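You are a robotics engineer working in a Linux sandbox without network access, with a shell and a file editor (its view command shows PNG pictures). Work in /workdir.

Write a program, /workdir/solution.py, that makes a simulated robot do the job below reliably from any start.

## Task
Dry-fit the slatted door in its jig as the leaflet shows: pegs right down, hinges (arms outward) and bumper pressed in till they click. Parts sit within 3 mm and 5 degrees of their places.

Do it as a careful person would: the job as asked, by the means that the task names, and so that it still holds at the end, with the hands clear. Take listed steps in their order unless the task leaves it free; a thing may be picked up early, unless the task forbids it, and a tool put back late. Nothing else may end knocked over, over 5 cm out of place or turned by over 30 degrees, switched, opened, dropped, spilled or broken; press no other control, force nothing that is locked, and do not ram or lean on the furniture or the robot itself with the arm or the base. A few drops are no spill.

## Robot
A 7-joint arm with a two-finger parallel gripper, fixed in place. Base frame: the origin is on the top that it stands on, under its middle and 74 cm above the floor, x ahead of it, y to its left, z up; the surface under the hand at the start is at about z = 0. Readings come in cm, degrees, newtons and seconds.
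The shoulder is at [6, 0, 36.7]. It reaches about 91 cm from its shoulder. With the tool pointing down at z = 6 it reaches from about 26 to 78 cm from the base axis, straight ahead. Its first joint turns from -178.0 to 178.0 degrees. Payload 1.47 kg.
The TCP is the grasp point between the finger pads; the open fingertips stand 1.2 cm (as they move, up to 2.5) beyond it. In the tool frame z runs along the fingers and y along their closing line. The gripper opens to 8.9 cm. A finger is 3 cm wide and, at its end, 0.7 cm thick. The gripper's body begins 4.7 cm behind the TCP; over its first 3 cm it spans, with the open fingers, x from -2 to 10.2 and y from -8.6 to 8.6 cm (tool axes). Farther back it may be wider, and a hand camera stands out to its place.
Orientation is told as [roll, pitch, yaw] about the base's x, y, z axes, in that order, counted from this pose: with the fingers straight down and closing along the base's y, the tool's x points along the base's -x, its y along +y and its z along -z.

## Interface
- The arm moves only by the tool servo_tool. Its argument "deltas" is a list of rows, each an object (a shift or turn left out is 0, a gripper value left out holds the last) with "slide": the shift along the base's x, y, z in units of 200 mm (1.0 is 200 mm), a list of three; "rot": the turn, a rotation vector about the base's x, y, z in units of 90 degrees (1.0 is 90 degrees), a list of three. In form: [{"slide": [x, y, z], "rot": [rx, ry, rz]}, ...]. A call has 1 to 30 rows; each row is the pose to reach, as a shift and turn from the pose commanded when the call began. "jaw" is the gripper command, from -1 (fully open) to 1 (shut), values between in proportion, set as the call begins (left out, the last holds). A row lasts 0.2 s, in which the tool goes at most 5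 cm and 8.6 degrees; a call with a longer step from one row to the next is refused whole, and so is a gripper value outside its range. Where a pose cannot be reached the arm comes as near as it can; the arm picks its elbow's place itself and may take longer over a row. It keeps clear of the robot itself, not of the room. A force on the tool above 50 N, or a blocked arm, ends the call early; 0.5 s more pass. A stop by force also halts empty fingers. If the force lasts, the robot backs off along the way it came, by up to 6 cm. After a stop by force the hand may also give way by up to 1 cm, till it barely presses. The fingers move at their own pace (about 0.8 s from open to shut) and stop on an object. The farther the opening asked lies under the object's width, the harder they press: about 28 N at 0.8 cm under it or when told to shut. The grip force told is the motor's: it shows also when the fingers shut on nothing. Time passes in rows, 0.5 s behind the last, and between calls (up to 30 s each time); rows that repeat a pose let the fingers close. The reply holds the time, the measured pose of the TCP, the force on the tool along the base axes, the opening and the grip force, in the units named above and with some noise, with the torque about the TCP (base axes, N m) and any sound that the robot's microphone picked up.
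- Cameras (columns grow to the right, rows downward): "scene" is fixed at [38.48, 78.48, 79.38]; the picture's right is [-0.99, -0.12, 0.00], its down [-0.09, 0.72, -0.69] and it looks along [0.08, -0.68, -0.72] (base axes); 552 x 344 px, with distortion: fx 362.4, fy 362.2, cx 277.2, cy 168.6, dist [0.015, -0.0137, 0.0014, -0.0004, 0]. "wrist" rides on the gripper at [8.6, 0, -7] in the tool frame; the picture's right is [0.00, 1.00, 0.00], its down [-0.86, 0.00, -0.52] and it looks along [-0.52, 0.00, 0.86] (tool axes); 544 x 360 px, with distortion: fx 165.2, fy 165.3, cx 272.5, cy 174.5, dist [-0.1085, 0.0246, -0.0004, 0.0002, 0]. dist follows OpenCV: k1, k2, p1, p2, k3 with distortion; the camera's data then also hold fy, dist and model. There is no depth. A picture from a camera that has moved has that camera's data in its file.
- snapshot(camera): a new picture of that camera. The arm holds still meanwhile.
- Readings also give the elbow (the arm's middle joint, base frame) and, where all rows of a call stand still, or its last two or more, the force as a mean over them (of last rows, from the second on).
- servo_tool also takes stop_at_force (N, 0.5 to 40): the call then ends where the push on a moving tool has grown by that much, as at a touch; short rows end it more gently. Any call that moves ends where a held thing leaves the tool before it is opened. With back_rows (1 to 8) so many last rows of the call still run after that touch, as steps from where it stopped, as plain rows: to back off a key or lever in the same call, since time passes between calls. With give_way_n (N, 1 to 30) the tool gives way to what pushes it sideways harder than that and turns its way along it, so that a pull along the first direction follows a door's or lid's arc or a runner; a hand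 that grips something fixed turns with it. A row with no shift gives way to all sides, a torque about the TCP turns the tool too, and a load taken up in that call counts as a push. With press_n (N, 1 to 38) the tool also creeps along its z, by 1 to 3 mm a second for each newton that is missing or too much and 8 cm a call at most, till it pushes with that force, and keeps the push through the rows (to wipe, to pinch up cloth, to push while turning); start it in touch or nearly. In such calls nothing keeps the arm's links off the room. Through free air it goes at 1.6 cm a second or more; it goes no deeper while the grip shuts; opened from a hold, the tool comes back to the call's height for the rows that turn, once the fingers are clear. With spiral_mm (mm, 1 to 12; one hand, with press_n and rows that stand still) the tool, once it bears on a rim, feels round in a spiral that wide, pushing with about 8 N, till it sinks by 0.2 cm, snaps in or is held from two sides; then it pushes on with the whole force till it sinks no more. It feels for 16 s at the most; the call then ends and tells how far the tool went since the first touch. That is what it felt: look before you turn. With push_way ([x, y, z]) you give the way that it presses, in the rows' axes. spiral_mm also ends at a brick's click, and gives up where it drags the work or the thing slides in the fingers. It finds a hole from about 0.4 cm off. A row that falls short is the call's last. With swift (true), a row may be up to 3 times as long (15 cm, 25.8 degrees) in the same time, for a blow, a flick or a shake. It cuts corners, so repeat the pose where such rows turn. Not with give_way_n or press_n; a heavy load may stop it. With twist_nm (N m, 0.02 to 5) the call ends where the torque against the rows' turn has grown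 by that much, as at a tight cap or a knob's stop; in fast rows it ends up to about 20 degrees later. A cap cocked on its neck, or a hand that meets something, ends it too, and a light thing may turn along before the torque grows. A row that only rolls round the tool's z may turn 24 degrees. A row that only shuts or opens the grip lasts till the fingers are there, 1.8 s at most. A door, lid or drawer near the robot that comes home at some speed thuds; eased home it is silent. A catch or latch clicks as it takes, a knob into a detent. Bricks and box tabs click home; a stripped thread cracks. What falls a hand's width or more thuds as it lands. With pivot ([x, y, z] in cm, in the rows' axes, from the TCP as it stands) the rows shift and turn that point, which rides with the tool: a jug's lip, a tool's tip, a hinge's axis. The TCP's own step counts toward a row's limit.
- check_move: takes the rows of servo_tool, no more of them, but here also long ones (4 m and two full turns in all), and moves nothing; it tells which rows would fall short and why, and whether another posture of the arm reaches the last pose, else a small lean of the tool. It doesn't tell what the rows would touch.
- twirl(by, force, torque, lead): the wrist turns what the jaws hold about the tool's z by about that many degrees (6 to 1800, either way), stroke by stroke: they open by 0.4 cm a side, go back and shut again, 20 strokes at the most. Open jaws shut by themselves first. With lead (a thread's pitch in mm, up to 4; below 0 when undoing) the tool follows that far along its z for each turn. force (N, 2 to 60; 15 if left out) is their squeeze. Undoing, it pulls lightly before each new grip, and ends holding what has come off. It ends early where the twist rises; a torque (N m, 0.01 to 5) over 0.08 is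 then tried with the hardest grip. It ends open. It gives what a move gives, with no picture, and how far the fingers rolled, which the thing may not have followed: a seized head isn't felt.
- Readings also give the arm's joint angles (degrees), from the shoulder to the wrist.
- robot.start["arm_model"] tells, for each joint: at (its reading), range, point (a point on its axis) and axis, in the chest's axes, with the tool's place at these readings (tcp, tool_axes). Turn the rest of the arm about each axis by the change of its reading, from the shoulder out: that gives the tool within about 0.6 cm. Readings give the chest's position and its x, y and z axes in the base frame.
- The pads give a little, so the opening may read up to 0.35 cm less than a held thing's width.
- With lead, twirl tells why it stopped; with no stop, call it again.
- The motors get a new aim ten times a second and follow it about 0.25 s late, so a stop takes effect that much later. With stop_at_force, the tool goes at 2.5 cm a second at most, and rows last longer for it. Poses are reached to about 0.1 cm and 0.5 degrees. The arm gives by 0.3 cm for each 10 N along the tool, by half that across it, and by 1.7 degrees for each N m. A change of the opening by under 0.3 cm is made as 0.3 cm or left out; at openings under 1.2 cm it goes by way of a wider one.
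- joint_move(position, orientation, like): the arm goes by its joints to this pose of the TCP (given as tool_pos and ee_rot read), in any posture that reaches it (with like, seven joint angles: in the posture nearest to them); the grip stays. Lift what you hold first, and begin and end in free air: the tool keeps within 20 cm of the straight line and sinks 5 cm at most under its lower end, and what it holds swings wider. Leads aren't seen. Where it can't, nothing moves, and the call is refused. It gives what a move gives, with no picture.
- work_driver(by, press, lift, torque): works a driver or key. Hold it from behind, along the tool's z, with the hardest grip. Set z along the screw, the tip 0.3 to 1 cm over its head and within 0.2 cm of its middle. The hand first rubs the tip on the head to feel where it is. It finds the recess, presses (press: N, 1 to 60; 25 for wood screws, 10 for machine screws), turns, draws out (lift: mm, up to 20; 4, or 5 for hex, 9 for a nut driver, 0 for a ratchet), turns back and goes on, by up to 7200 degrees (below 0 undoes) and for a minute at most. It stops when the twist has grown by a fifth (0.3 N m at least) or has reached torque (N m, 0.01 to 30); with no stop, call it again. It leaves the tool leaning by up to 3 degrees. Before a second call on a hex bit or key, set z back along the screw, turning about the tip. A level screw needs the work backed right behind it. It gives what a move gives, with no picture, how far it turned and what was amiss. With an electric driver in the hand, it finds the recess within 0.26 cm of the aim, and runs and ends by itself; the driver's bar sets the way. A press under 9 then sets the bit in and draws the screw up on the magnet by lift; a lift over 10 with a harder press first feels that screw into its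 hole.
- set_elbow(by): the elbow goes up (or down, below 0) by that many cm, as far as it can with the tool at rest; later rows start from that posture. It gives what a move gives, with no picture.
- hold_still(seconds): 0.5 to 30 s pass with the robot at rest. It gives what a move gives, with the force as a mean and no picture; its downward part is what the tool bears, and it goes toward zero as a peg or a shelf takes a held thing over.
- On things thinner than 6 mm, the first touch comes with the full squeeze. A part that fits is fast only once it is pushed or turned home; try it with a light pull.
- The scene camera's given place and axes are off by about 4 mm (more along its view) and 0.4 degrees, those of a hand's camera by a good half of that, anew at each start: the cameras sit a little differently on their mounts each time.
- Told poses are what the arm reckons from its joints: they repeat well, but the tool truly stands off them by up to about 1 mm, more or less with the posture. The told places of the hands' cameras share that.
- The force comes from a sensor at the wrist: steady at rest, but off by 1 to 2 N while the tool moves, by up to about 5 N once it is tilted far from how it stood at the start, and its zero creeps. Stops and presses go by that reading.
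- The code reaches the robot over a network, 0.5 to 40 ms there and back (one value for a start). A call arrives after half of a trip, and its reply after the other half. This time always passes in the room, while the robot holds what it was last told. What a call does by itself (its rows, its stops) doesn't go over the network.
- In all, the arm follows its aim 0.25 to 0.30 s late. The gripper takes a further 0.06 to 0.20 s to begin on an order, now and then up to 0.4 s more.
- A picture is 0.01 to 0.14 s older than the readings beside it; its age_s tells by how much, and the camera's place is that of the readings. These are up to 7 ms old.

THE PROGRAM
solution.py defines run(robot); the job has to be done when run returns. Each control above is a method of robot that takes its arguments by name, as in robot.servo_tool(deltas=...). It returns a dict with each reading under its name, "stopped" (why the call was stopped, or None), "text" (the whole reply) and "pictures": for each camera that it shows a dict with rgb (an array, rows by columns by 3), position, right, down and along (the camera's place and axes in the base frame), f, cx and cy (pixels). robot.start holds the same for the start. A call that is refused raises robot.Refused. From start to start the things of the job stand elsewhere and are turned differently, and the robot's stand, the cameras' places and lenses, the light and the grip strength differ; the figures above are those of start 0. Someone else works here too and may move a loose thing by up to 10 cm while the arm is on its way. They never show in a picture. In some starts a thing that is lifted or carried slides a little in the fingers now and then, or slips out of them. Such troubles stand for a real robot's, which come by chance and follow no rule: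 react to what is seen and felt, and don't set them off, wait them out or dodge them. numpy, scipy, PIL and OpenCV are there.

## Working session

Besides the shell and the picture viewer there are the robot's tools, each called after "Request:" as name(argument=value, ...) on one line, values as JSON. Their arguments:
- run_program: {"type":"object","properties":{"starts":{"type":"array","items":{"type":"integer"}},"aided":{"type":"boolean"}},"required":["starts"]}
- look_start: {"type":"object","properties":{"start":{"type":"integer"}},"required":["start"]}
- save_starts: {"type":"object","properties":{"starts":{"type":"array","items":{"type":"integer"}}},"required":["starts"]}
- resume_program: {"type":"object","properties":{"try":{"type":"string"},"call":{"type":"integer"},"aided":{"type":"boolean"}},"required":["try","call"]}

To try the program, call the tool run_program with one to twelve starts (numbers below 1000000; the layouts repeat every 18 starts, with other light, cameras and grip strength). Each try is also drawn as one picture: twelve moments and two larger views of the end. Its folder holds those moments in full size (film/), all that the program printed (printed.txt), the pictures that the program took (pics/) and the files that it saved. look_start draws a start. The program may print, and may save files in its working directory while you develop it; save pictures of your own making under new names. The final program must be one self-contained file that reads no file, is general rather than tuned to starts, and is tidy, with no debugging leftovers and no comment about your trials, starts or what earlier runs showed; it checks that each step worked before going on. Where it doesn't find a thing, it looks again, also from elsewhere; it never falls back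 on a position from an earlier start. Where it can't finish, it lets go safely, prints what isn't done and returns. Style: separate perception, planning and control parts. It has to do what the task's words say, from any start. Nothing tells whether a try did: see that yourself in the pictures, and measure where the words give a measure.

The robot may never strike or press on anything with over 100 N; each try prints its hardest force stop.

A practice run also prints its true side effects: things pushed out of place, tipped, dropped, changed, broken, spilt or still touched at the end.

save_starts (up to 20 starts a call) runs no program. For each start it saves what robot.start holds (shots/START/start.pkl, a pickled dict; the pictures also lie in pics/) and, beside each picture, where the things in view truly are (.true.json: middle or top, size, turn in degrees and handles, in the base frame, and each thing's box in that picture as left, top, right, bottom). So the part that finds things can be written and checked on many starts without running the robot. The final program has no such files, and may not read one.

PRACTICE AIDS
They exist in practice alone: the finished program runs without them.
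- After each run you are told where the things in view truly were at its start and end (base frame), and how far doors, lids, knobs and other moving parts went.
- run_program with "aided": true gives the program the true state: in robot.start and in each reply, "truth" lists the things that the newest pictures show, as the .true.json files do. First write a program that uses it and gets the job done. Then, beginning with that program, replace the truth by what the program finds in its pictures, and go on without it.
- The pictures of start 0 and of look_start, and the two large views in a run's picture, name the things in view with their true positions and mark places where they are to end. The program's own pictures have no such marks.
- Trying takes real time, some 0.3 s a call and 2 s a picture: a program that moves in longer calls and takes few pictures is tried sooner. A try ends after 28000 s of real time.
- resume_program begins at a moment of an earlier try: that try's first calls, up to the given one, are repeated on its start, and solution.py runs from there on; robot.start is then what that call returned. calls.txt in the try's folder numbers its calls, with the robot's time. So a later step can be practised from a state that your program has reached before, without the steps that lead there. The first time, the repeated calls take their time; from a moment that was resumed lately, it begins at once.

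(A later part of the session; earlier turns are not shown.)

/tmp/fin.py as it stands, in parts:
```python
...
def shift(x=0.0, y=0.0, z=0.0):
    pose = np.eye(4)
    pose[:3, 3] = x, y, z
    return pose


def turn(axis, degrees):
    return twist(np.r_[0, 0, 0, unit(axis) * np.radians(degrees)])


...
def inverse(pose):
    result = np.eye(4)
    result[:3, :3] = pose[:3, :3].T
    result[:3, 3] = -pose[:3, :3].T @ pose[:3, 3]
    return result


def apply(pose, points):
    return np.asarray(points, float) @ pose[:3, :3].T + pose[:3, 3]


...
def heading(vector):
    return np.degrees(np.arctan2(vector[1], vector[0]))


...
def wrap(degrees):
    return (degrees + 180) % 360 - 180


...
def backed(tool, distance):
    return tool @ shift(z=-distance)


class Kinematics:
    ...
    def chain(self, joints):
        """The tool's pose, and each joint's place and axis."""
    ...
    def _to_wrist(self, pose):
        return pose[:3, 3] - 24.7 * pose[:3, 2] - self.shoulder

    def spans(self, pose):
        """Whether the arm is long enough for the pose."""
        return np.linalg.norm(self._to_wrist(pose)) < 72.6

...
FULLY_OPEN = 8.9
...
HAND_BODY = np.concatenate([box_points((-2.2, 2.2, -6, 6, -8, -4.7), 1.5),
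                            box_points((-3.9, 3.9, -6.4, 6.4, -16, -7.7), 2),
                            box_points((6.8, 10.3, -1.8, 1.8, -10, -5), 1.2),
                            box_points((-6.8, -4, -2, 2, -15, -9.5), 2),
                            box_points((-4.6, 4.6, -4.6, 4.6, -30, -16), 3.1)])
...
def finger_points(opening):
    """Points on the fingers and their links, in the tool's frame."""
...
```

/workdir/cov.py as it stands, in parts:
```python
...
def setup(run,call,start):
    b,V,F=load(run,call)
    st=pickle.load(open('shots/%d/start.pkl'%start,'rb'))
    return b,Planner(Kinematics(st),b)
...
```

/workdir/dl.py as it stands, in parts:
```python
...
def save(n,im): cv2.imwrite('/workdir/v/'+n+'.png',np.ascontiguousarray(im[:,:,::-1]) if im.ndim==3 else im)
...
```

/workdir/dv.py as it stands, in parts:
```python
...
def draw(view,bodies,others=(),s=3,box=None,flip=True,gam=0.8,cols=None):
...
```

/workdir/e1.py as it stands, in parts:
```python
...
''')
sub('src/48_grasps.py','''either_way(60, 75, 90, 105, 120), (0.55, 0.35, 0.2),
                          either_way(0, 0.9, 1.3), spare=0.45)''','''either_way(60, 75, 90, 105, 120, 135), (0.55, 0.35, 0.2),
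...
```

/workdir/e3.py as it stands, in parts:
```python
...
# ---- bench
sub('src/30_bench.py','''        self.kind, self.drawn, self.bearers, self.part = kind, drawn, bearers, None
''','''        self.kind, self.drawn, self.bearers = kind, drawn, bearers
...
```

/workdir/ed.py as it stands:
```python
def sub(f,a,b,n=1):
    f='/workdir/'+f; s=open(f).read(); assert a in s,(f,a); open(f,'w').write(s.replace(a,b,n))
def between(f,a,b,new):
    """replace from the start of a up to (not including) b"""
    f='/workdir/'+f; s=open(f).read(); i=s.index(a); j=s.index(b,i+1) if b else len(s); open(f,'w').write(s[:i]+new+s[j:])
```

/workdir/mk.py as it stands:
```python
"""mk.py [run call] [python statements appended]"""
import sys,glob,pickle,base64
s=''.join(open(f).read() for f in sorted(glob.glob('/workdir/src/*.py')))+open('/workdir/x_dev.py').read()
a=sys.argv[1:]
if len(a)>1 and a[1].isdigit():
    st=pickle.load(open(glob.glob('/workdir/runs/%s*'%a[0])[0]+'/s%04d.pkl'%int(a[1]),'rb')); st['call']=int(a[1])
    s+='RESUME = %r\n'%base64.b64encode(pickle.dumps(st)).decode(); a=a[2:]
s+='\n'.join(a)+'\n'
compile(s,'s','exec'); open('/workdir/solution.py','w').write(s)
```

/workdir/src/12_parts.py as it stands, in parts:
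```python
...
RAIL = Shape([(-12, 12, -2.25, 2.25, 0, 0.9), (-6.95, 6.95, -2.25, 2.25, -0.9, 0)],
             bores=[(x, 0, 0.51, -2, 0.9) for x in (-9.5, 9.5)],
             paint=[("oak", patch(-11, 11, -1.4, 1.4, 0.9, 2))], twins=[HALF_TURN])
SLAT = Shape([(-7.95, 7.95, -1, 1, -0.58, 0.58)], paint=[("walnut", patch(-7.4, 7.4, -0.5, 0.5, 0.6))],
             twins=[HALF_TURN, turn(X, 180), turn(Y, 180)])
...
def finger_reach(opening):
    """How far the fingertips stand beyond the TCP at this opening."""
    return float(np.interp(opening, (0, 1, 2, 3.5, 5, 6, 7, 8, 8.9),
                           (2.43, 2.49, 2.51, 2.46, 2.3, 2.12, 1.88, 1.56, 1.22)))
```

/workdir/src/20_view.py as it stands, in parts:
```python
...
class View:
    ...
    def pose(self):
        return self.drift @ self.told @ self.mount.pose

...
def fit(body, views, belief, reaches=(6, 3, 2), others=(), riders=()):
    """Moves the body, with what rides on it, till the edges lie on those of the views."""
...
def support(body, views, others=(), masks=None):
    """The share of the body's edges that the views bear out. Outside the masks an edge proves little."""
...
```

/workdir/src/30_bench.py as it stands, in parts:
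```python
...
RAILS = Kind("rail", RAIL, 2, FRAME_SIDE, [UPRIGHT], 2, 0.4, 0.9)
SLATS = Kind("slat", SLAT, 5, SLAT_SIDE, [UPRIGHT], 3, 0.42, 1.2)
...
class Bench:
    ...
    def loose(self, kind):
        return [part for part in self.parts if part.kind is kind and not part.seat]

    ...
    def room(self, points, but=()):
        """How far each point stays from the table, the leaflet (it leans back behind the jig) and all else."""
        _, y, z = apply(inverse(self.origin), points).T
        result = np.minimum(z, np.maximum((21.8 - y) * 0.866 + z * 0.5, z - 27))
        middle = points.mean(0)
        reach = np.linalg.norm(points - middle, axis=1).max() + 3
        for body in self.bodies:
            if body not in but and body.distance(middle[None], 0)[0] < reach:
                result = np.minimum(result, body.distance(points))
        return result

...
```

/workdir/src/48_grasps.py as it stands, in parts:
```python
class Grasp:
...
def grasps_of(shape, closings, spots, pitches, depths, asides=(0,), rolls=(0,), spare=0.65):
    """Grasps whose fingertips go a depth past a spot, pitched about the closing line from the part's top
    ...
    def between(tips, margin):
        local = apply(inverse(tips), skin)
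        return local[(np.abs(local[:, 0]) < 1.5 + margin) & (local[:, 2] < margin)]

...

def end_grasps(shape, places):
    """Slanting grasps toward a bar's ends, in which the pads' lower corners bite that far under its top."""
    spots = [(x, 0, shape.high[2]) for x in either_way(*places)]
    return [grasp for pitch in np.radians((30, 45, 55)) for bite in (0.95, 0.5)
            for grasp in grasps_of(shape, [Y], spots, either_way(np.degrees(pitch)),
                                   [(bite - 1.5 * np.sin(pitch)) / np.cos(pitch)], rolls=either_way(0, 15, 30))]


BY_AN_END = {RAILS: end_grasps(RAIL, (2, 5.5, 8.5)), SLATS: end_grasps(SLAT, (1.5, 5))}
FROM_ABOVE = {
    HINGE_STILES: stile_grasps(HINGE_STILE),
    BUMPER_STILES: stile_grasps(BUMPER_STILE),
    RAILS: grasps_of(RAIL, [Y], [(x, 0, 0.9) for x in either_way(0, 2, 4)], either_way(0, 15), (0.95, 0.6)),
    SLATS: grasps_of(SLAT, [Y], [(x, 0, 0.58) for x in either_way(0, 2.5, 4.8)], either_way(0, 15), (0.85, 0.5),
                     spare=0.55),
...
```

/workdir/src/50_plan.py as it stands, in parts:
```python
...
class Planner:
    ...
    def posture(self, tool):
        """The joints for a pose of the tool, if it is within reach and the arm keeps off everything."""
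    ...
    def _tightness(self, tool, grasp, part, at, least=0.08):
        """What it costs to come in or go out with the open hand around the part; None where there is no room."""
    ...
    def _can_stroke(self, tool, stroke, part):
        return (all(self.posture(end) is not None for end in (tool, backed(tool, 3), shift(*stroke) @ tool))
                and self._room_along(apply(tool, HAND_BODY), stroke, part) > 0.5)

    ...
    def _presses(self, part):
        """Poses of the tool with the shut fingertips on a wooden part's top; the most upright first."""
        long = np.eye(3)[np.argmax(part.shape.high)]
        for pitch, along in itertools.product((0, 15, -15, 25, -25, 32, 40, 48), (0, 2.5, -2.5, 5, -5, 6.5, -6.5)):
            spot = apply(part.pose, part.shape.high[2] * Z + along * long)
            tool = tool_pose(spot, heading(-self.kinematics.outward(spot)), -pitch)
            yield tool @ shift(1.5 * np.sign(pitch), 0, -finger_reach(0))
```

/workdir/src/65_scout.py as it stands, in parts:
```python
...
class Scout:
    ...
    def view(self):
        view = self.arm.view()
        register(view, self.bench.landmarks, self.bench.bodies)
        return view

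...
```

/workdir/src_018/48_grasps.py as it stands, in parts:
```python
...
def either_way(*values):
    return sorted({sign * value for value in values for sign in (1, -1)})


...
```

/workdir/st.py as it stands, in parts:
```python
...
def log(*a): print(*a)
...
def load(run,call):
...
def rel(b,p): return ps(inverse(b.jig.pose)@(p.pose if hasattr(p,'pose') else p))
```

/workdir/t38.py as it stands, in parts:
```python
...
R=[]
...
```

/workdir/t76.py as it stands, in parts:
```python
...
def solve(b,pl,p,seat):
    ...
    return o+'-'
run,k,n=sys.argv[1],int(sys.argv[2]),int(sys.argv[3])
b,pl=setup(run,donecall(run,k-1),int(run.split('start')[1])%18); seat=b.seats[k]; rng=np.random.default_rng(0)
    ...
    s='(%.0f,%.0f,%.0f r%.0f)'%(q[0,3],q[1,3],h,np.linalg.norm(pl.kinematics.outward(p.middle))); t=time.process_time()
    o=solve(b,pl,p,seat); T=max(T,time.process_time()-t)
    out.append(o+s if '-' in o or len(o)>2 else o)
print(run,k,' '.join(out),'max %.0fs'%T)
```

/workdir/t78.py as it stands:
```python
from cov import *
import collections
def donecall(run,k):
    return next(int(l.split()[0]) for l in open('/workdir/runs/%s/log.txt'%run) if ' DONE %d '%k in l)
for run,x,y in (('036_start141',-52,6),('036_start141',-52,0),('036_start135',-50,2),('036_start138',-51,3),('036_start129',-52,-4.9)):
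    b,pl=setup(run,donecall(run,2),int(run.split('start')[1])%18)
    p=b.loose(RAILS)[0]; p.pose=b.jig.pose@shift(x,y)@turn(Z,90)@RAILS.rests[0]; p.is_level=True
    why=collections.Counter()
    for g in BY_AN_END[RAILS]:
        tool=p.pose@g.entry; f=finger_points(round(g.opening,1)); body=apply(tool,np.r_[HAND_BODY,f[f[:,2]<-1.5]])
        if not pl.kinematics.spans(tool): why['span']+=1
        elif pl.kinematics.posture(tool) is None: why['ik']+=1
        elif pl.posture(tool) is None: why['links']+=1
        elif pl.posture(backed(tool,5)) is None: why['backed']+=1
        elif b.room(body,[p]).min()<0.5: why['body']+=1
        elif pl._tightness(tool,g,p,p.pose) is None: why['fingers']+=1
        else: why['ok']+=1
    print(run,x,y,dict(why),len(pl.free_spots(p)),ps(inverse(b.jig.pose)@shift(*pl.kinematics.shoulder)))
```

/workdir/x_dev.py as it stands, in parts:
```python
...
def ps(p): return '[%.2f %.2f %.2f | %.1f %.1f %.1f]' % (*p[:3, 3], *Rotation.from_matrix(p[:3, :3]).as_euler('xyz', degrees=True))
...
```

View /workdir/v/top.png

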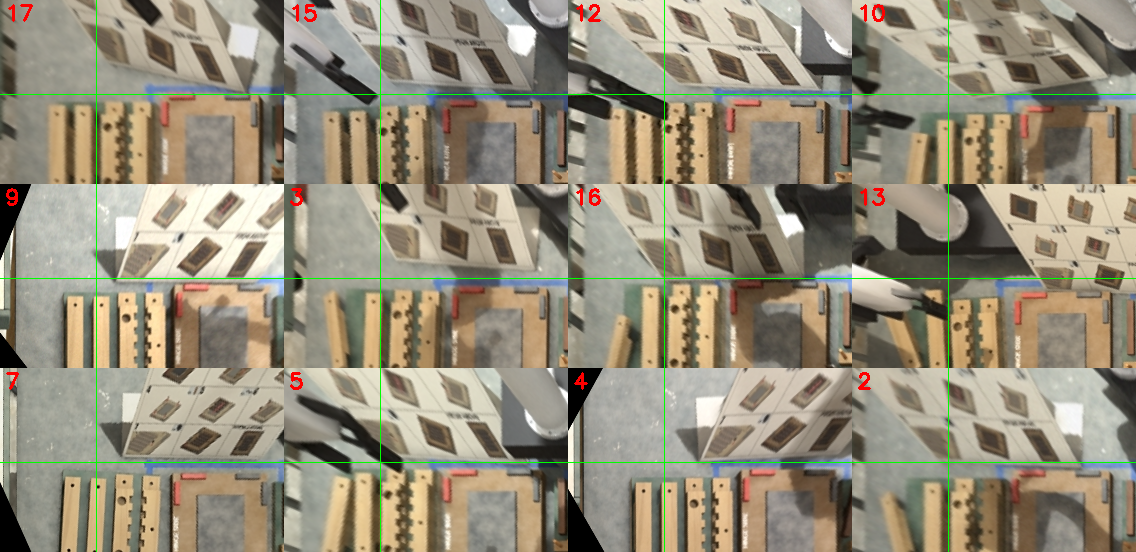

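```bash
cd /workdir; python3 - <<'E'
from ed import *
sub('src/30_bench.py','''        _, y, z = apply(inverse(self.origin), points).T
        result = np.minimum(z, np.maximum((21.8 - y) * 0.866 + z * 0.5, z - 27))
''','''        x, y, z = apply(inverse(self.origin), points).T
        result = np.minimum(z, np.max([(21.8 - y) * 0.866 + z * 0.5, z - 27, -39 - x], axis=0))
''')
between('src/48_grasps.py','def end_grasps','FROM_ABOVE = {','''def end_grasps(shape, places):
    """Slanting grasps toward a bar's ends, in which the pads' lower corners bite that far under its top."""
    spots = [(x, 0, shape.high[2]) for x in either_way(*places)]
    grasps = [grasp for pitch in np.radians((30, 45, 55)) for bite in (0.95, 0.7, 0.5)
              for grasp in grasps_of(shape, [Y], spots, either_way(np.degrees(pitch)),
                                     [(bite - 1.5 * np.sin(pitch)) / np.cos(pitch)], rolls=either_way(0, 15, 28, 40),
                                     spare=0.45)]
    return [grasp for grasp in grasps if grasp.opening < FULLY_OPEN]


BY_AN_END = {RAILS: end_grasps(RAIL, (2, 5.5, 7.5, 9)), SLATS: end_grasps(SLAT, (1.5, 5))}
''')
E
export OMP_NUM_THREADS=1; python3 t78.py; for r in 036_start129 036_start135 036_start138 036_start141; do timeout 500 python3 t76.py $r 3 30 & done; wait
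```

```text
036_start141 -52 6 {'span': 1764, 'ok': 28, 'ik': 88, 'body': 48, 'links': 42, 'backed': 6} 2 [24.82 35.68 36.74 | -0.04 0.03 -135.03]
036_start141 -52 0 {'span': 1814, 'ik': 96, 'ok': 17, 'body': 43, 'backed': 4, 'links': 2} 2 [24.82 35.68 36.74 | -0.04 0.03 -135.03]
036_start135 -50 2 {'span': 1926, 'ik': 49, 'links': 1} 1 [29.78 40.66 36.59 | -0.08 -0.16 -135.00]
036_start138 -51 3 {'span': 1884, 'ik': 64, 'body': 28} 2 [29.12 29.07 36.74 | 0.05 0.09 -90.05]
036_start129 -52 -4.9 {'span': 1738, 'ik': 128, 'ok': 60, 'body': 48, 'links': 2} 2 [19.77 40.78 36.61 | 0.07 -0.06 -135.01]
036_start141 3 S FS S dS S S S S dS dS d-(-54,2,0 r85) S S S dS dS S S FS S dFS(-52,2,0 r84) FS S S dS S S dS S S max 44s
036_start129 3 FS S dFS(-55,-1,0 r85) S dS S FS S S FS dFS(-57,5,0 r85) FS FS dS S dS FS dFS(-53,1,0 r83) S S dFS(-57,8,0 r84) dFS(-55,8,0 r82) S dFS(-55,4,0 r83) dFS(-55,9,0 r82) dS S dS S dS max 20s
036_start135 3 dS -(-50,-4,0 r91) S dS dS dS dS dS dS dS -(-52,2,0 r91) dS S dS dS dS dS dS -(-52,5,0 r89) dS -(-50,2,0 r89) -(-50,6,0 r87) dS S dS dS dS dS S S max 20s
036_start138 3 S dFS(-51,-3,0 r86) S dS S dS S S dS dS -(-53,3,0 r87) dS S S dS dS S dFS(-53,6,0 r86) S d-(-51,3,0 r85) -(-51,7,0 r84) dS S dS S dS dS S S dS max 34s
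```

```bash
cd /workdir; cat > t81.py <<'E'
from cov import *
def donecall(run,k):
    return next(int(l.split()[0]) for l in open('/workdir/runs/%s/log.txt'%run) if ' DONE %d '%k in l)
np.set_printoptions(precision=0,suppress=True,linewidth=200)
for run,x,y in (('036_start135',-50,2),('036_start138',-51,3)):
    b,pl=setup(run,donecall(run,2),int(run.split('start')[1])%18); K=pl.kinematics
    p=b.loose(RAILS)[0]; p.pose=b.jig.pose@shift(x,y)@turn(Z,90)@RAILS.rests[0]; p.is_level=True
    L=sorted(BY_AN_END[RAILS],key=lambda g:np.linalg.norm(K._to_wrist(p.pose@g.entry)))
    for g in L[:60:5]:
        tool=p.pose@g.entry; bearing=heading(K._to_wrist(tool)); spin=wrap(bearing-heading(tool[:3,1])-90)
        j=K.solve(tool,(bearing,25,0,115,0,40,spin)); body=apply(tool,HAND_BODY); r=b.room(body,[p])
        print('%.1f'%np.linalg.norm(K._to_wrist(tool)),rel(b,tool),j,K.posture(tool) is not None,pl.posture(tool) is not None,'%.1f'%r.min(),apply(inverse(b.jig.pose),body[r.argmin()]))
print(K.limits.T, K.points)
for j4 in (24,28,32,40):
    j=np.array([0,60,0,j4,0,0,0.]); t,P,_=K.chain(j); print(j4,np.linalg.norm(P[5]-P[1]),np.linalg.norm(K._to_wrist(t)))
E
python3 t81.py
```

```text
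68.9 [-48.61 13.71 3.88 | -180.00 -55.00 -130.00] [-29.  91.   0.  32.  76.  28. -96.] False False -4.4 [-35.  38.  17.]
69.5 [-48.95 13.16 3.43 | 180.00 55.00 50.00] None False False -4.0 [-35.  37.  17.]
70.0 [-49.28 11.93 3.43 | -180.00 -55.00 -130.00] None False False -3.6 [-35.  36.  17.]
70.4 [-49.47 10.56 3.68 | 180.00 55.00 50.00] None False False -2.3 [-36.  34.  17.]
70.9 [-49.15 12.93 3.82 | -180.00 -45.00 -130.00] None False False -0.2 [-37.  35.  22.]
71.0 [-49.47 7.43 3.88 | 180.00 55.00 50.00] None False False -1.7 [-42.  14.  -2.]
71.4 [-49.58 6.68 3.43 | -180.00 -55.00 -130.00] None False False 0.9 [-36.  30.  17.]
71.6 [-49.53 11.43 3.57 | 180.00 45.00 50.00] None False False -0.2 [-43.  20.  -0.]
72.1 [-49.44 3.40 3.88 | -180.00 -55.00 -130.00] None False False 2.6 [-40.  11.   4.]
72.3 [-49.47 3.05 3.68 | 180.00 55.00 50.00] None False False -1.9 [-42.  10.  -2.]
72.7 [-49.38 13.71 3.68 | -180.00 -55.00 -118.00] None False False -3.8 [-35.  37.  17.]
72.9 [-49.42 13.32 3.43 | 180.00 55.00 62.00] None False False -3.7 [-35.  37.  17.]
68.3 [-49.61 14.71 3.88 | 180.00 -55.00 -130.00] [ -86.   82.    0.   46.   81.   36. -109.] True True -4.1 [-33.  37.  17.]
68.8 [-49.95 14.16 3.43 | -180.00 55.00 50.00] [-85.  85.   0.  42.  80.  36.  73.] True True -3.9 [-34.  36.  17.]
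69.1 [-50.28 12.93 3.43 | 180.00 -55.00 -130.00] [ -84.   87.    0.   39.   78.   36. -105.] True True -2.8 [-34.  35.  17.]
69.2 [-50.47 11.56 3.68 | -180.00 55.00 50.00] [-83.  88.   0.  37.  77.  35.  77.] True True -2.5 [-37.  35.  17.]
69.5 [-50.50 8.08 3.68 | 180.00 -55.00 -130.00] [-80.  92.   0.  31.  75.  33. -97.] False False -0.2 [-37.  32.  17.]
69.7 [-50.11 14.16 4.02 | 180.00 45.00 50.00] [-84.  85.   0.  39.  59.  35.  92.] True True -1.1 [-38.  36.  22.]
69.9 [-50.47 4.05 3.68 | 180.00 -55.00 -130.00] None False False 2.4 [-44.  14.   4.]
70.1 [-50.54 3.65 3.43 | -180.00 55.00 50.00] None False False -2.1 [-43.  10.  -2.]
70.3 [-50.53 12.43 3.57 | 180.00 -45.00 -130.00] [-83.  91.   0.  30.  55.  36. -82.] False False 0.1 [-38.  34.  22.]
70.3 [-50.61 11.08 4.02 | 180.00 45.00 50.00] [-82.  92.   0.  28.  53.  36. 100.] False False 0.2 [-43.  18.   1.]
70.5 [-50.59 10.48 3.57 | 180.00 -45.00 -130.00] None False False 1.8 [-38.  32.  22.]
70.7 [-50.57 0.17 3.43 | -180.00 55.00 50.00] None False False -2.1 [-43.   7.  -2.]
[[-175. -116. -175.   -3. -175.  -95. -175.]
 [ 175.  118.  175.  181.  175.  178.  175.]] [[  6.   0.  37.]
 [  6.   0.  37.]
 [  5.   3.  66.]
 [  7.  -2.  66.]
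 [ 17. -32.  53.]
 [ 17. -32.  53.]
 [ 20. -40.  43.]]
24 64.87719699894882 67.01574051806836
28 64.81661057793667 67.18411880716869
32 64.67759420532443 67.27173776600999
40 64.16506039885896 67.20435607241504
```

```bash
cd /workdir; python3 mk.py 036_start129 109 'SKIP=range(4,16); MAXSET=5'; sed -n 105,112p runs/036_start129/calls.txt | cut -c1-150
```

```text
105 199.9 s hold_still
106 199.9 s snapshot
107 204.2 s servo_tool
108 205.2 s hold_still
109 205.2 s snapshot
110 207.2 s servo_tool
111 209.8 s joint_move
112 212.1 s servo_tool
```

Request:
resume_program(try="036_start129", call=109)

```text
start 129: the program ran to its end; ended at 375 s after 108 calls; force stops 0; side effects: none; picture: runs/037_start129/film.png
truly, at the start (base frame, cm): door jig middle [48.8, 14.8, 1.4], turned 135.0 degrees; hinge stile middle [68.5, -6.2, 2.1], turned 134.0 degrees; bumper stile middle [62.9, -0.4, 2.1], turned 134.0 degrees; half-lap rail middle [72.4, -13.2, 2.1], turned -136.0 degrees; half-lap rail middle [79.8, -22.2, 1.8], turned -123.0 degrees; walnut slat middle [29.6, 23.9, 1.8], turned -135.0 degrees; walnut slat middle [26.0, 27.4, 1.8], turned -135.0 degrees; walnut slat middle [22.5, 31.0, 1.8], turned -135.0 degrees; walnut slat middle [19.0, 34.5, 1.8], turned -135.0 degrees; walnut slat middle [15.4, 38.0, 1.8], turned -135.0 degrees; corner peg middle [37.8, 32.2, 3.0], turned 135.0 degrees; corner peg middle [35.0, 35.0, 3.0], turned 135.0 degrees; corner peg middle [32.2, 37.8, 3.0], turned 135.0 degrees; corner peg middle [29.4, 40.7, 3.0], turned 135.0 degrees; press-in hinge middle [48.2, 41.7, 2.1], turned 47.0 degrees; press-in hinge middle [34.5, 45.4, 4.5], turned 135.0 degrees
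truly, at the end (base frame, cm): door jig middle [48.8, 14.8, 1.4], turned 135.0 degrees; hinge stile middle [55.5, 8.1, 3.0], turned 135.0 degrees; bumper stile middle [42.1, 21.6, 3.0], turned 135.0 degrees; half-lap rail middle [39.1, 5.1, 3.0], turned 135.0 degrees; half-lap rail middle [58.6, 24.5, 3.0], turned 135.0 degrees; walnut slat middle [29.6, 23.9, 1.8], turned -135.0 degrees; walnut slat middle [26.0, 27.4, 1.8], turned -135.0 degrees; walnut slat middle [22.5, 31.0, 1.8], turned -135.0 degrees; walnut slat middle [19.0, 34.5, 1.8], turned -135.0 degrees; walnut slat middle [15.4, 38.0, 1.8], turned -135.0 degrees; corner peg middle [37.8, 32.2, 3.0], turned 135.0 degrees; corner peg middle [35.0, 35.0, 3.0], turned 135.0 degrees; corner peg middle [32.2, 37.8, 3.0], turned 135.0 degrees; corner peg middle [29.4, 40.7, 3.0], turned 135.0 degrees; press-in hinge middle [48.2, 41.7, 2.1], turned 47.0 degrees; press-in hinge middle [34.5, 45.4, 4.5], turned 135.0 degrees
Done: the door is dry-fitted.
calls 217 real 254 cpu 13 setbacks 1
```

```bash
cd /workdir; cut -c1-230 runs/037_start129/log.txt; ls runs/037_start129/*.jpg
```

```text
121 stock rail 0.82(-52.0,-4.8,0.8 T0) 0.29(-55.0,-4.7,1.0 T4) 0.26(-51.7,-7.8,0.8 T0) 0.25(-51.1,-13.4,0.9 T0) 0.17(-49.1,-4.8,2.1 T3) 0.14(-53.1,5.9,0.7 T1) 0.14(-51.8,-1.9,1.0 T3) 0.14(-52.9,1.9,0.6 T2) 0.10(-17.7,-11.3,2.2 T6)
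133 TURN rail 2.79 [-51.98 -0.14 3.40 | -180.0 -55.0 -124.4] [-37.18 -4.29 4.60 | -179.9 -55.1 -124.5]
139 last look rail 0.83 moved 0.10 0.1
141 gripped 0.00 of 4.50 [ 0.42 -0.25  5.95] off 1.17 0.77
143 SETBACK the rail is not as it was seen
151 inspect rail 0.78(-56.2,-4.4,0.9 T0) 0.33(-56.2,-1.9,0.9 T8) 0.18(-55.7,-7.4,0.9 T4)
163 TURN rail 3.18 [-54.89 6.89 3.42 | -180.0 -55.0 -121.5] [-33.72 1.86 4.57 | -179.9 -55.1 -121.6]
169 last look rail 0.85 moved 0.11 0.1
171 gripped 4.64 of 4.50 [-0.24 -1.39  0.71] off 0.09 0.11
175   slid? 0.14 0.26 [0.73 0.15 0.40 | 0.3 -11.9 -0.1]
175 in hand 0.14 [0.06 0.12 -0.04 | 0.3 -0.5 -0.2] drift 0.02 0.02 jig 0.53
177   lowered True [-0.12 -0.04 0.06 | 0.2 -0.0 0.4] [ 0.1 -1.7 -0.5] [0.12, 0.02, 0.2]
189 inspect rail 0.92(-40.7,-8.7,2.0 T0) 0.32(-42.6,-11.4,1.9 T1) 0.26(-44.7,-14.5,1.8 T2)
189 MOVE rail 1.40 [-39.35 -6.63 4.68 | -180.0 -15.0 -123.9]
193 last look rail 0.93 moved 0.03 0.0
195 gripped 4.47 of 4.50 [-0.22 -1.02 -0.03] off 0.04 0.14
199 in hand 0.93 [0.04 0.05 0.03 | 0.0 -0.1 -0.1] drift 0.05 0.04 jig 0.68
201   lowered True [-0.05 0.04 0.03 | -0.1 0.1 0.2] [-0.5 -1.2  0.8] [0.22, 0.0, 0.03]
206   home? rail 0.90 True [-0.04 -0.08 -0.00 | 0.0 -0.0 0.0] 0.10
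206 DONE 3 rail 358.9
216 review [0.75] [0.01 0.02 -0.00 | 0.0 -0.0 -0.0] 0.02
216 door 1.90 1.89 1.97 2.20
runs/037_start129/s0139_last.jpg
runs/037_start129/s0151_rail.jpg
runs/037_start129/s0169_last.jpg
runs/037_start129/s0175_held.jpg
runs/037_start129/s0189_rail.jpg
runs/037_start129/s0193_last.jpg
runs/037_start129/s0199_held.jpg
runs/037_start129/s0206_check.jpg
```

View /workdir/runs/037_start129/film.png

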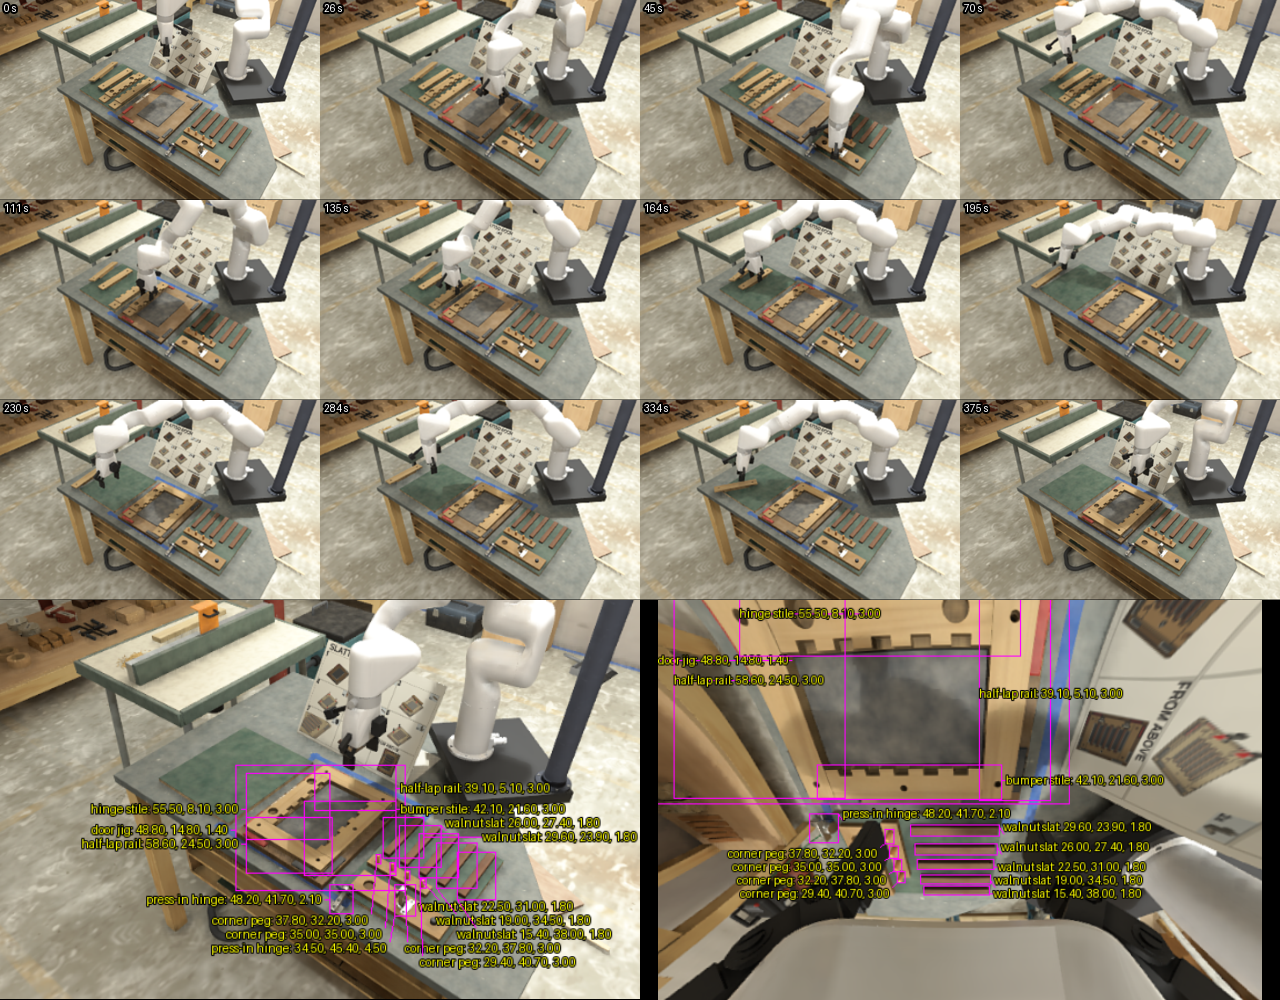

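```bash
cd /workdir; awk '$1>=134 && $1<=143 || $1>=165 && $1<=177' runs/037_start129/trace.txt | cut -c1-330; python3 - <<'E'
import cv2,numpy as np
ims=[cv2.resize(cv2.imread('/workdir/runs/037_start129/'+f),None,fx=.6,fy=.6) for f in ('s0139_last.jpg','s0169_last.jpg','s0175_held.jpg')]
cv2.imwrite('/workdir/v/a.png',np.vstack([np.hstack(ims[:2]),np.hstack([ims[2],ims[2]*0])]))
E
```

```text
134 2 {} [78.03 -1.80 24.00 | 180.0 0.0 -15.0] [77.85, -1.84, 21.61] [-0.4  0.  -0.2] 8.87 [-1.1 71.3 -1.7 23.   1.5 85.4 13.2] ['out of reach, approached as far as the arm can: row 2 (row 2: the arm is stretched; short by 2.4 cm and 0.0 degrees)']
136 6 {} [81.60 -22.56 6.31 | 179.9 -54.9 10.7] [81.65, -22.62, 6.39] [ 1.7 -1.4 -0.3] 8.87 [ -23.3   71.6    8.4   61.4   93.2   19.9 -119.4] []
137 1 {'jaw': -0.9716966999234202} [81.60 -22.56 6.31 | 179.9 -54.9 10.7] [81.66, -22.61, 6.37] [ 0.77 -1.58 -0.81] 8.87 [ -23.2   71.7    8.2   61.4   92.9   20.  -118.8] []
140 17 {'stop_at_force': 7} [85.70 -21.75 3.44 | 179.9 -54.9 10.5] [85.74, -21.71, 3.44] [ 1.  -1.8  0. ] 8.87 [-17.2  88.7   1.   36.7  81.6  21.9 -98.7] []
141 1 {'jaw': 1.0} [85.70 -21.75 3.44 | 179.9 -54.9 10.5] [86.15, -21.62, 4.52] [ 0.42 -0.25  5.95] 0.0 [-17.1  87.9   1.3  36.9  81.7  21.9 -98.9] []
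142 1 {'jaw': -0.9716966999234202} [85.70 -21.75 3.44 | 179.9 -54.9 10.5] [86.14, -21.59, 4.5] [ 0.7  -1.46 -0.29] 8.79 [-17.3  87.7   1.6  37.1  81.8  21.9 -99.4] []
143 2 {} [82.08 -22.35 7.32 | 179.6 -55.7 11.1] [81.63, -22.54, 6.25] [ 1.1 -1.6 -0.6] 8.79 [ -23.8   71.8    9.6   61.4   92.3   19.1 -119.2] []
166 6 {} [78.73 -29.79 6.34 | 179.9 -54.9 13.5] [78.69, -29.81, 6.28] [ 0.4 -1.3 -0.8] 8.79 [ -30.8   72.4    6.9   60.5   83.2   28.9 -115.3] []
167 1 {'jaw': -0.46940845514633756} [78.73 -29.79 6.34 | 179.9 -54.9 13.5] [78.71, -29.8, 6.35] [ 0.61 -1.54 -0.52] 6.61 [ -30.8   72.2    6.9   60.6   83.3   28.8 -115.3] []
170 17 {'stop_at_force': 7} [82.78 -28.77 3.47 | 179.9 -54.9 13.7] [82.8, -28.74, 3.48] [ 0.4 -1.3 -1. ] 6.61 [ -25.5   88.9    2.1   36.    75.6   30.5 -100.2] []
171 1 {'jaw': 1.0} [82.78 -28.77 3.47 | 179.9 -54.9 13.7] [82.82, -28.75, 3.54] [-0.24 -1.39  0.71] 4.64 [ -25.6   89.     2.2   35.8   75.5   30.8 -100.4] []
172 3 {} [82.78 -28.77 5.07 | 179.9 -54.9 13.7] [82.79, -28.75, 5.01] [ 0.1 -1.4 -1.1] 4.64 [ -25.8   84.9    2.7   40.6   76.    30.3 -101.4] []
173 17 {} [71.34 -10.31 5.58 | 180.0 -55.0 13.5] [71.36, -10.31, 5.58] [ 0.8 -1.7 -0.9] 4.52 [ -21.7   51.9   10.5   97.6  133.7   25.2 -160.9] []
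176 1 {} [71.30 -10.18 5.24 | 180.0 -55.5 13.1] [71.26, -10.19, 5.19] [ 0.7 -1.6 -0.8] 4.52 [ -19.5   52.     8.    98.   135.7   26.8 -161. ] []
177 10 {'stop_at_force': 4} [71.30 -10.18 4.12 | 180.0 -55.5 13.1] [71.33, -10.21, 4.76] [ 0.1 -1.7 -0.5] 4.52 [ -19.2   52.6    7.6   97.7  136.4   27.4 -161.7] ["stopped in row 9: the force on the tool changed by as much as was asked; the commanded pose now lies on the row's line, as far along as the tool got"]
```

View /workdir/v/a.png

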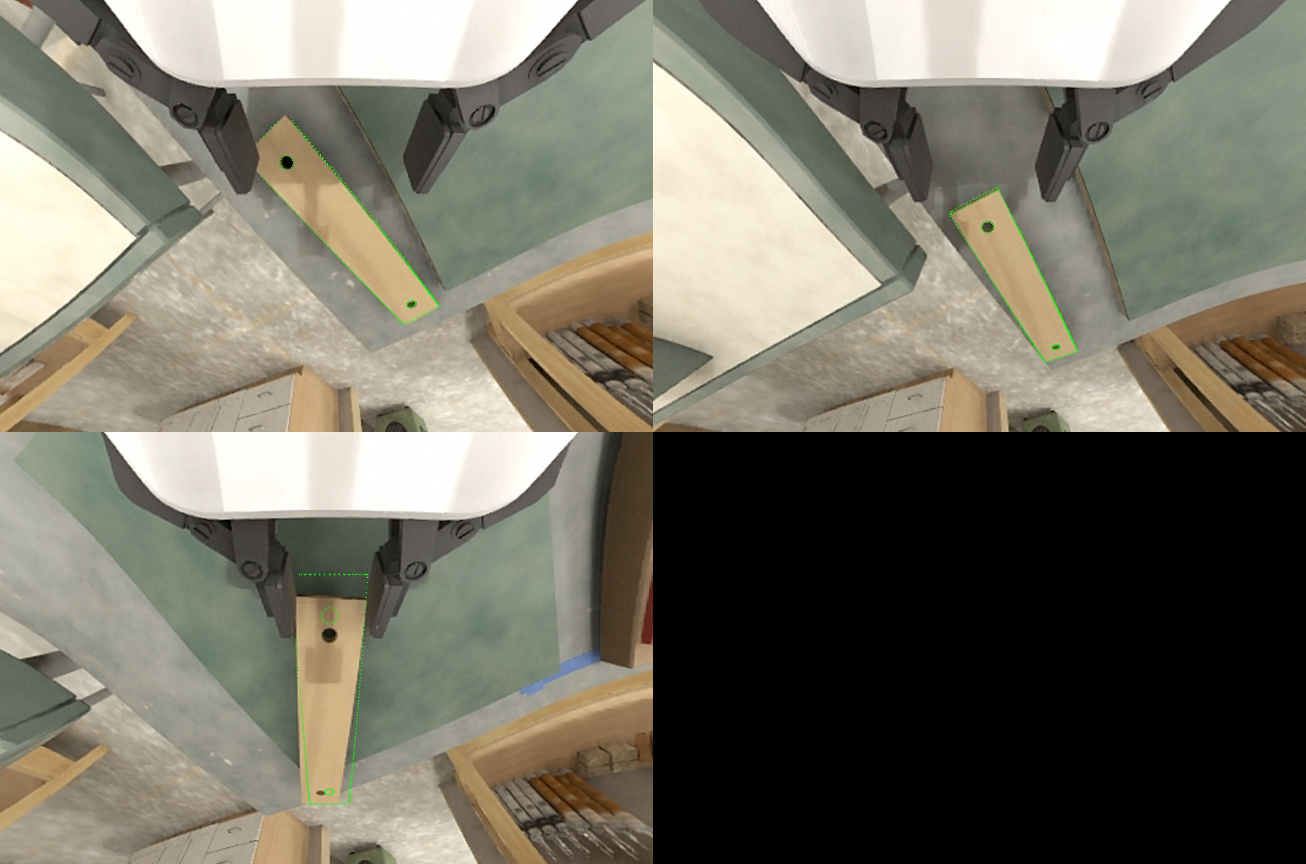

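```bash
cd /workdir; python3 - <<'E'
from ed import *
sub('src/48_grasps.py','rolls=either_way(0, 15, 28, 40)','rolls=either_way(0, 15, 28, 33)')
sub('src/48_grasps.py','grasp.opening < FULLY_OPEN]','grasp.opening < 7.4]')
sub('src/48_grasps.py','end_grasps(RAIL, (2, 5.5, 7.5, 9))','end_grasps(RAIL, (3, 6, 8.5))')
E
export OMP_NUM_THREADS=1; (for r in 036_start129 036_start141; do timeout 280 python3 t76.py $r 3 24; done ) & (for a in "036_start138 1" "036_start136 2" "036_start138 8" "036_start138 11" "036_start129 9" "035_start139 9"; do timeout 100 python3 t76.py $a 30; done) ; wait; python3 - <<'E'
import time; t=time.process_time()
exec(open('/workdir/dv.py').read()); print(time.process_time()-t, len(BY_AN_END[RAILS]), len(BY_AN_END[SLATS]))
E
```

```text
036_start138 1 S S S S S S S S S S S S S S S S S S S S S S S S S S S S S S max 0s
036_start129 3 FS S dFS(-55,-1,0 r85) S dS S FS S S FS dFS(-57,5,0 r85) FS FS dS S dS FS dFS(-53,1,0 r83) S S dFS(-57,8,0 r84) dFS(-55,8,0 r82) S ddFS(-55,4,0 r83) max 22s
036_start141 3 S FS S dS S S S S dS dS d-(-54,2,0 r85) S S S dS dS S S dFS(-54,5,0 r84) S d-(-52,2,0 r84) dFS(-52,6,0 r82) S S max 17s
036_start138 8 S S S S S -(17,12,1 r20) S S d-(33,13,1 r16) dS dS S S S S dS dS S S S dS dS S dS dS S S S S S max 16s
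036_start138 11 S S S S S S S S S S S S S S S S S S S S S dS dS dS S S S S S S max 1s
036_start129 9 S S S S S S S S S S S S dS S S S S S S dS S S S S S S dS S S S max 1s
035_start139 9 S dFS(49,8,0 r80) FS S S FS FS dS S S S S S S FS dS S S S FS S FS FS dFS(45,6,0 r76) S S FS FS d-(43,6,1 r74) FS max 27s
1.747636435 1272 1008
```

```bash
cd /workdir; python3 - <<'E'
s=open('t76.py').read()
s=s.replace("o=solve(b,pl,p,seat);","p0=p.pose; o=solve(b,pl,p,seat);").replace("    out.append(o+s if","    if '-' in o: why(p0,p)\n    out.append(o+s if")
s=s.replace("run,k,n=",'''import collections
def why(p0,p):
    print('from',rel(b,p0),'to',rel(b,p),'others',[rel(b,q)[:12] for q in b.loose(p.kind) if q is not p])
    w=collections.Counter()
    for g in FROM_ABOVE[p.kind]:
        tool=p.pose@g.entry; f=finger_points(round(g.opening,1)); body=apply(tool,np.r_[HAND_BODY,f[f[:,2]<-1.5]])
        if not pl.kinematics.spans(tool): w['span']+=1
        elif pl.kinematics.posture(tool) is None: w['ik']+=1
        elif pl.posture(tool) is None: w['links']+=1
        elif pl.posture(backed(tool,5)) is None: w['backed']+=1
        elif b.room(body,[p]).min()<0.5: w['body']+=1
        elif pl._tightness(tool,g,p,p.pose) is None: w['fingers']+=1
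        else: w['ok']+=1
    cloud=apply(p.pose,p.shape.cloud); cloud[:,2]+=.75
    print(dict(w),'presses',sum(pl._can_stroke(t,np.zeros(3),p) for t in pl._presses(p)),'room %.2f'%b.room(cloud,[p]).min())
run,k,n=''')
open('t82.py','w').write(s)
E
export OMP_NUM_THREADS=1; python3 t82.py 036_start138 8 10 & python3 t82.py 035_start139 9 29; wait
```

```text
from [17.19 12.48 1.78 | 0.00 0.00 76.36] to [17.19 12.48 1.78 | 0.00 0.00 76.36] others ['[40.09 7.23 ', '[35.06 7.26 ', '[20.08 7.26 ', '[30.11 7.23 ']
{'fingers': 22, 'ik': 30, 'backed': 8} presses 15 room 0.31
from [32.59 13.00 1.78 | 0.00 0.00 91.96] to [32.59 7.00 1.77 | 0.00 0.00 91.96] others ['[35.06 7.26 ', '[25.06 7.24 ', '[20.08 7.26 ', '[30.11 7.23 ']
{'fingers': 16, 'ik': 26, 'backed': 18} presses 20 room 0.21
036_start138 8 S S S S S -(17,12,1 r20) S S d-(33,13,1 r16) dS max 16s
from [42.85 6.09 1.78 | 0.00 0.00 91.04] to [42.85 12.09 1.76 | 0.00 0.00 91.04] others ['[24.95 7.52 ', '[39.92 7.51 ', '[29.94 7.50 ']
{'span': 32, 'ik': 4, 'fingers': 18, 'body': 6} presses 35 room 0.71
035_start139 9 S dFS(49,8,0 r80) FS S S FS FS dS S S S S S S FS dS S S S FS S FS FS dFS(45,6,0 r76) S S FS FS d-(43,6,1 r74) max 25s
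```

```bash
cd /workdir; awk '$1>=518 && $1<=561' runs/036_start138/log.txt | cut -c1-200; cat > t83.py <<'E'
from st import *
for run,call,width in (('036_start138',529,1.24),('036_start138',540,1.24)):
    b,V,F=load(run,call); p=F[0]; view=V[0]; tool=view.drift@view.tool; held0=inverse(tool)@p.pose
    axes=block_diag(tool[:3,:3],tool[:3,:3]); belief=axes@np.diag(1/np.array([0.08,0.05,0.05,*np.radians([0.4,1.0,0.4])])**2)@axes.T
    pads=shift(z=finger_reach(width)-.5); R=[]
    for x in either_way(0,.4,.8):
      for z in (0,.35,.7,1.05):
        for pitch in either_way(0,6,12,18,24):
            p.pose=tool@pads@shift(x,0,z)@turn(Y,pitch)@inverse(pads)@held0
            fit(p,[view],belief,(6,3,2),b.bodies); R.append((support(p,[view],b.bodies),x,z,pitch,p.pose))
    R.sort(key=lambda r:-r[0]); print(call,[(round(float(r[0]),2),*r[1:4]) for r in R[:6]], ps(inverse(tool)@R[0][4]@inverse(held0)))
    p.pose=R[0][4]; save('a%d'%call,draw(view,[p],b.bodies,4,(p.middle,60)))
E
python3 t83.py
```

```text
518 inspect hinge 0.54(23.1,5.4,4.2 T1) 0.28(23.5,4.5,2.0 T93) 0.25(24.9,5.4,4.3 T3)
518 MOVE hinge 0.92 [22.32 5.41 7.58 | 180.0 -0.0 -90.1]
522 last look hinge 0.60 moved 0.04 0.2
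525 gripped 1.63 of 1.60 [0.47 0.45 1.2 ] off 0.02 0.12
529   slid? 0.18 0.27 [0.01 0.00 0.39 | 0.0 -12.1 0.0]
529 in hand 0.18 [-0.02 -0.03 -0.01 | 0.0 0.1 -0.0] drift 0.09 0.02 jig 0.66
532   lowered True [-0.49 -0.35 2.29 | 0.2 -0.5 -0.2] [0.6 1.  1.7] [-0.05, 0.19, -0.01]
535   slid? 0.19 0.26 [0.04 -0.01 0.40 | -0.0 -12.2 0.0]
535 in hand 0.19 [-0.02 -0.02 -0.01 | -0.0 0.1 -0.0] drift 0.08 0.02 jig 0.66
537   lowered True [-0.06 0.02 2.38 | 0.2 -0.2 -0.1] [1.3 0.1 0.6] [-0.06, 0.1, 0.0]
540   slid? 0.12 0.29 [0.07 0.03 0.41 | 0.0 -12.5 -0.0]
540 in hand 0.12 [-0.03 -0.00 -0.01 | 0.0 0.1 -0.0] drift 0.08 0.02 jig 0.64
543   slid? 0.14 0.21 [0.04 -0.00 0.40 | -0.0 -12.1 0.0]
543 in hand 0.14 [-0.03 0.01 -0.00 | 0.0 0.1 -0.0] drift 0.04 0.06 jig 0.62
546   lowered True [-0.55 -0.25 1.00 | 0.0 -0.7 0.1] [0.6 0.4 0.8] [-0.06, 0.12, 0.0]
555 elbow [ 115.  -22. -158.  121.  -13.   39.  -93.] [ -43.   21.    0.  122.    0.   37. -103.] 61.9 62.26118732615154
561 review [0.62] [0.09 -0.05 0.00 | -0.0 -0.0 0.1] 0.12
561 SETBACK the hinge is not as it was seen
529 [(0.34, -0.4, 1.05, -24), (0.33, -0.8, 0, -12), (0.32, -0.8, 0.7, -18), (0.32, -0.8, 0.35, -18), (0.32, -0.8, 1.05, -24), (0.31, 0, 0.7, -24)] [0.51 0.01 1.26 | -0.04 -24.69 0.03]
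540 [(0.31, 0.4, 0.7, -24), (0.3, 0, 1.05, -24), (0.29, 0.8, 0, -24), (0.28, 0.8, 0.35, -24), (0.28, -0.8, 0.7, -18), (0.28, -0.4, 0, -18)] [1.28 0.00 0.90 | 0.02 -24.49 -0.03]
```

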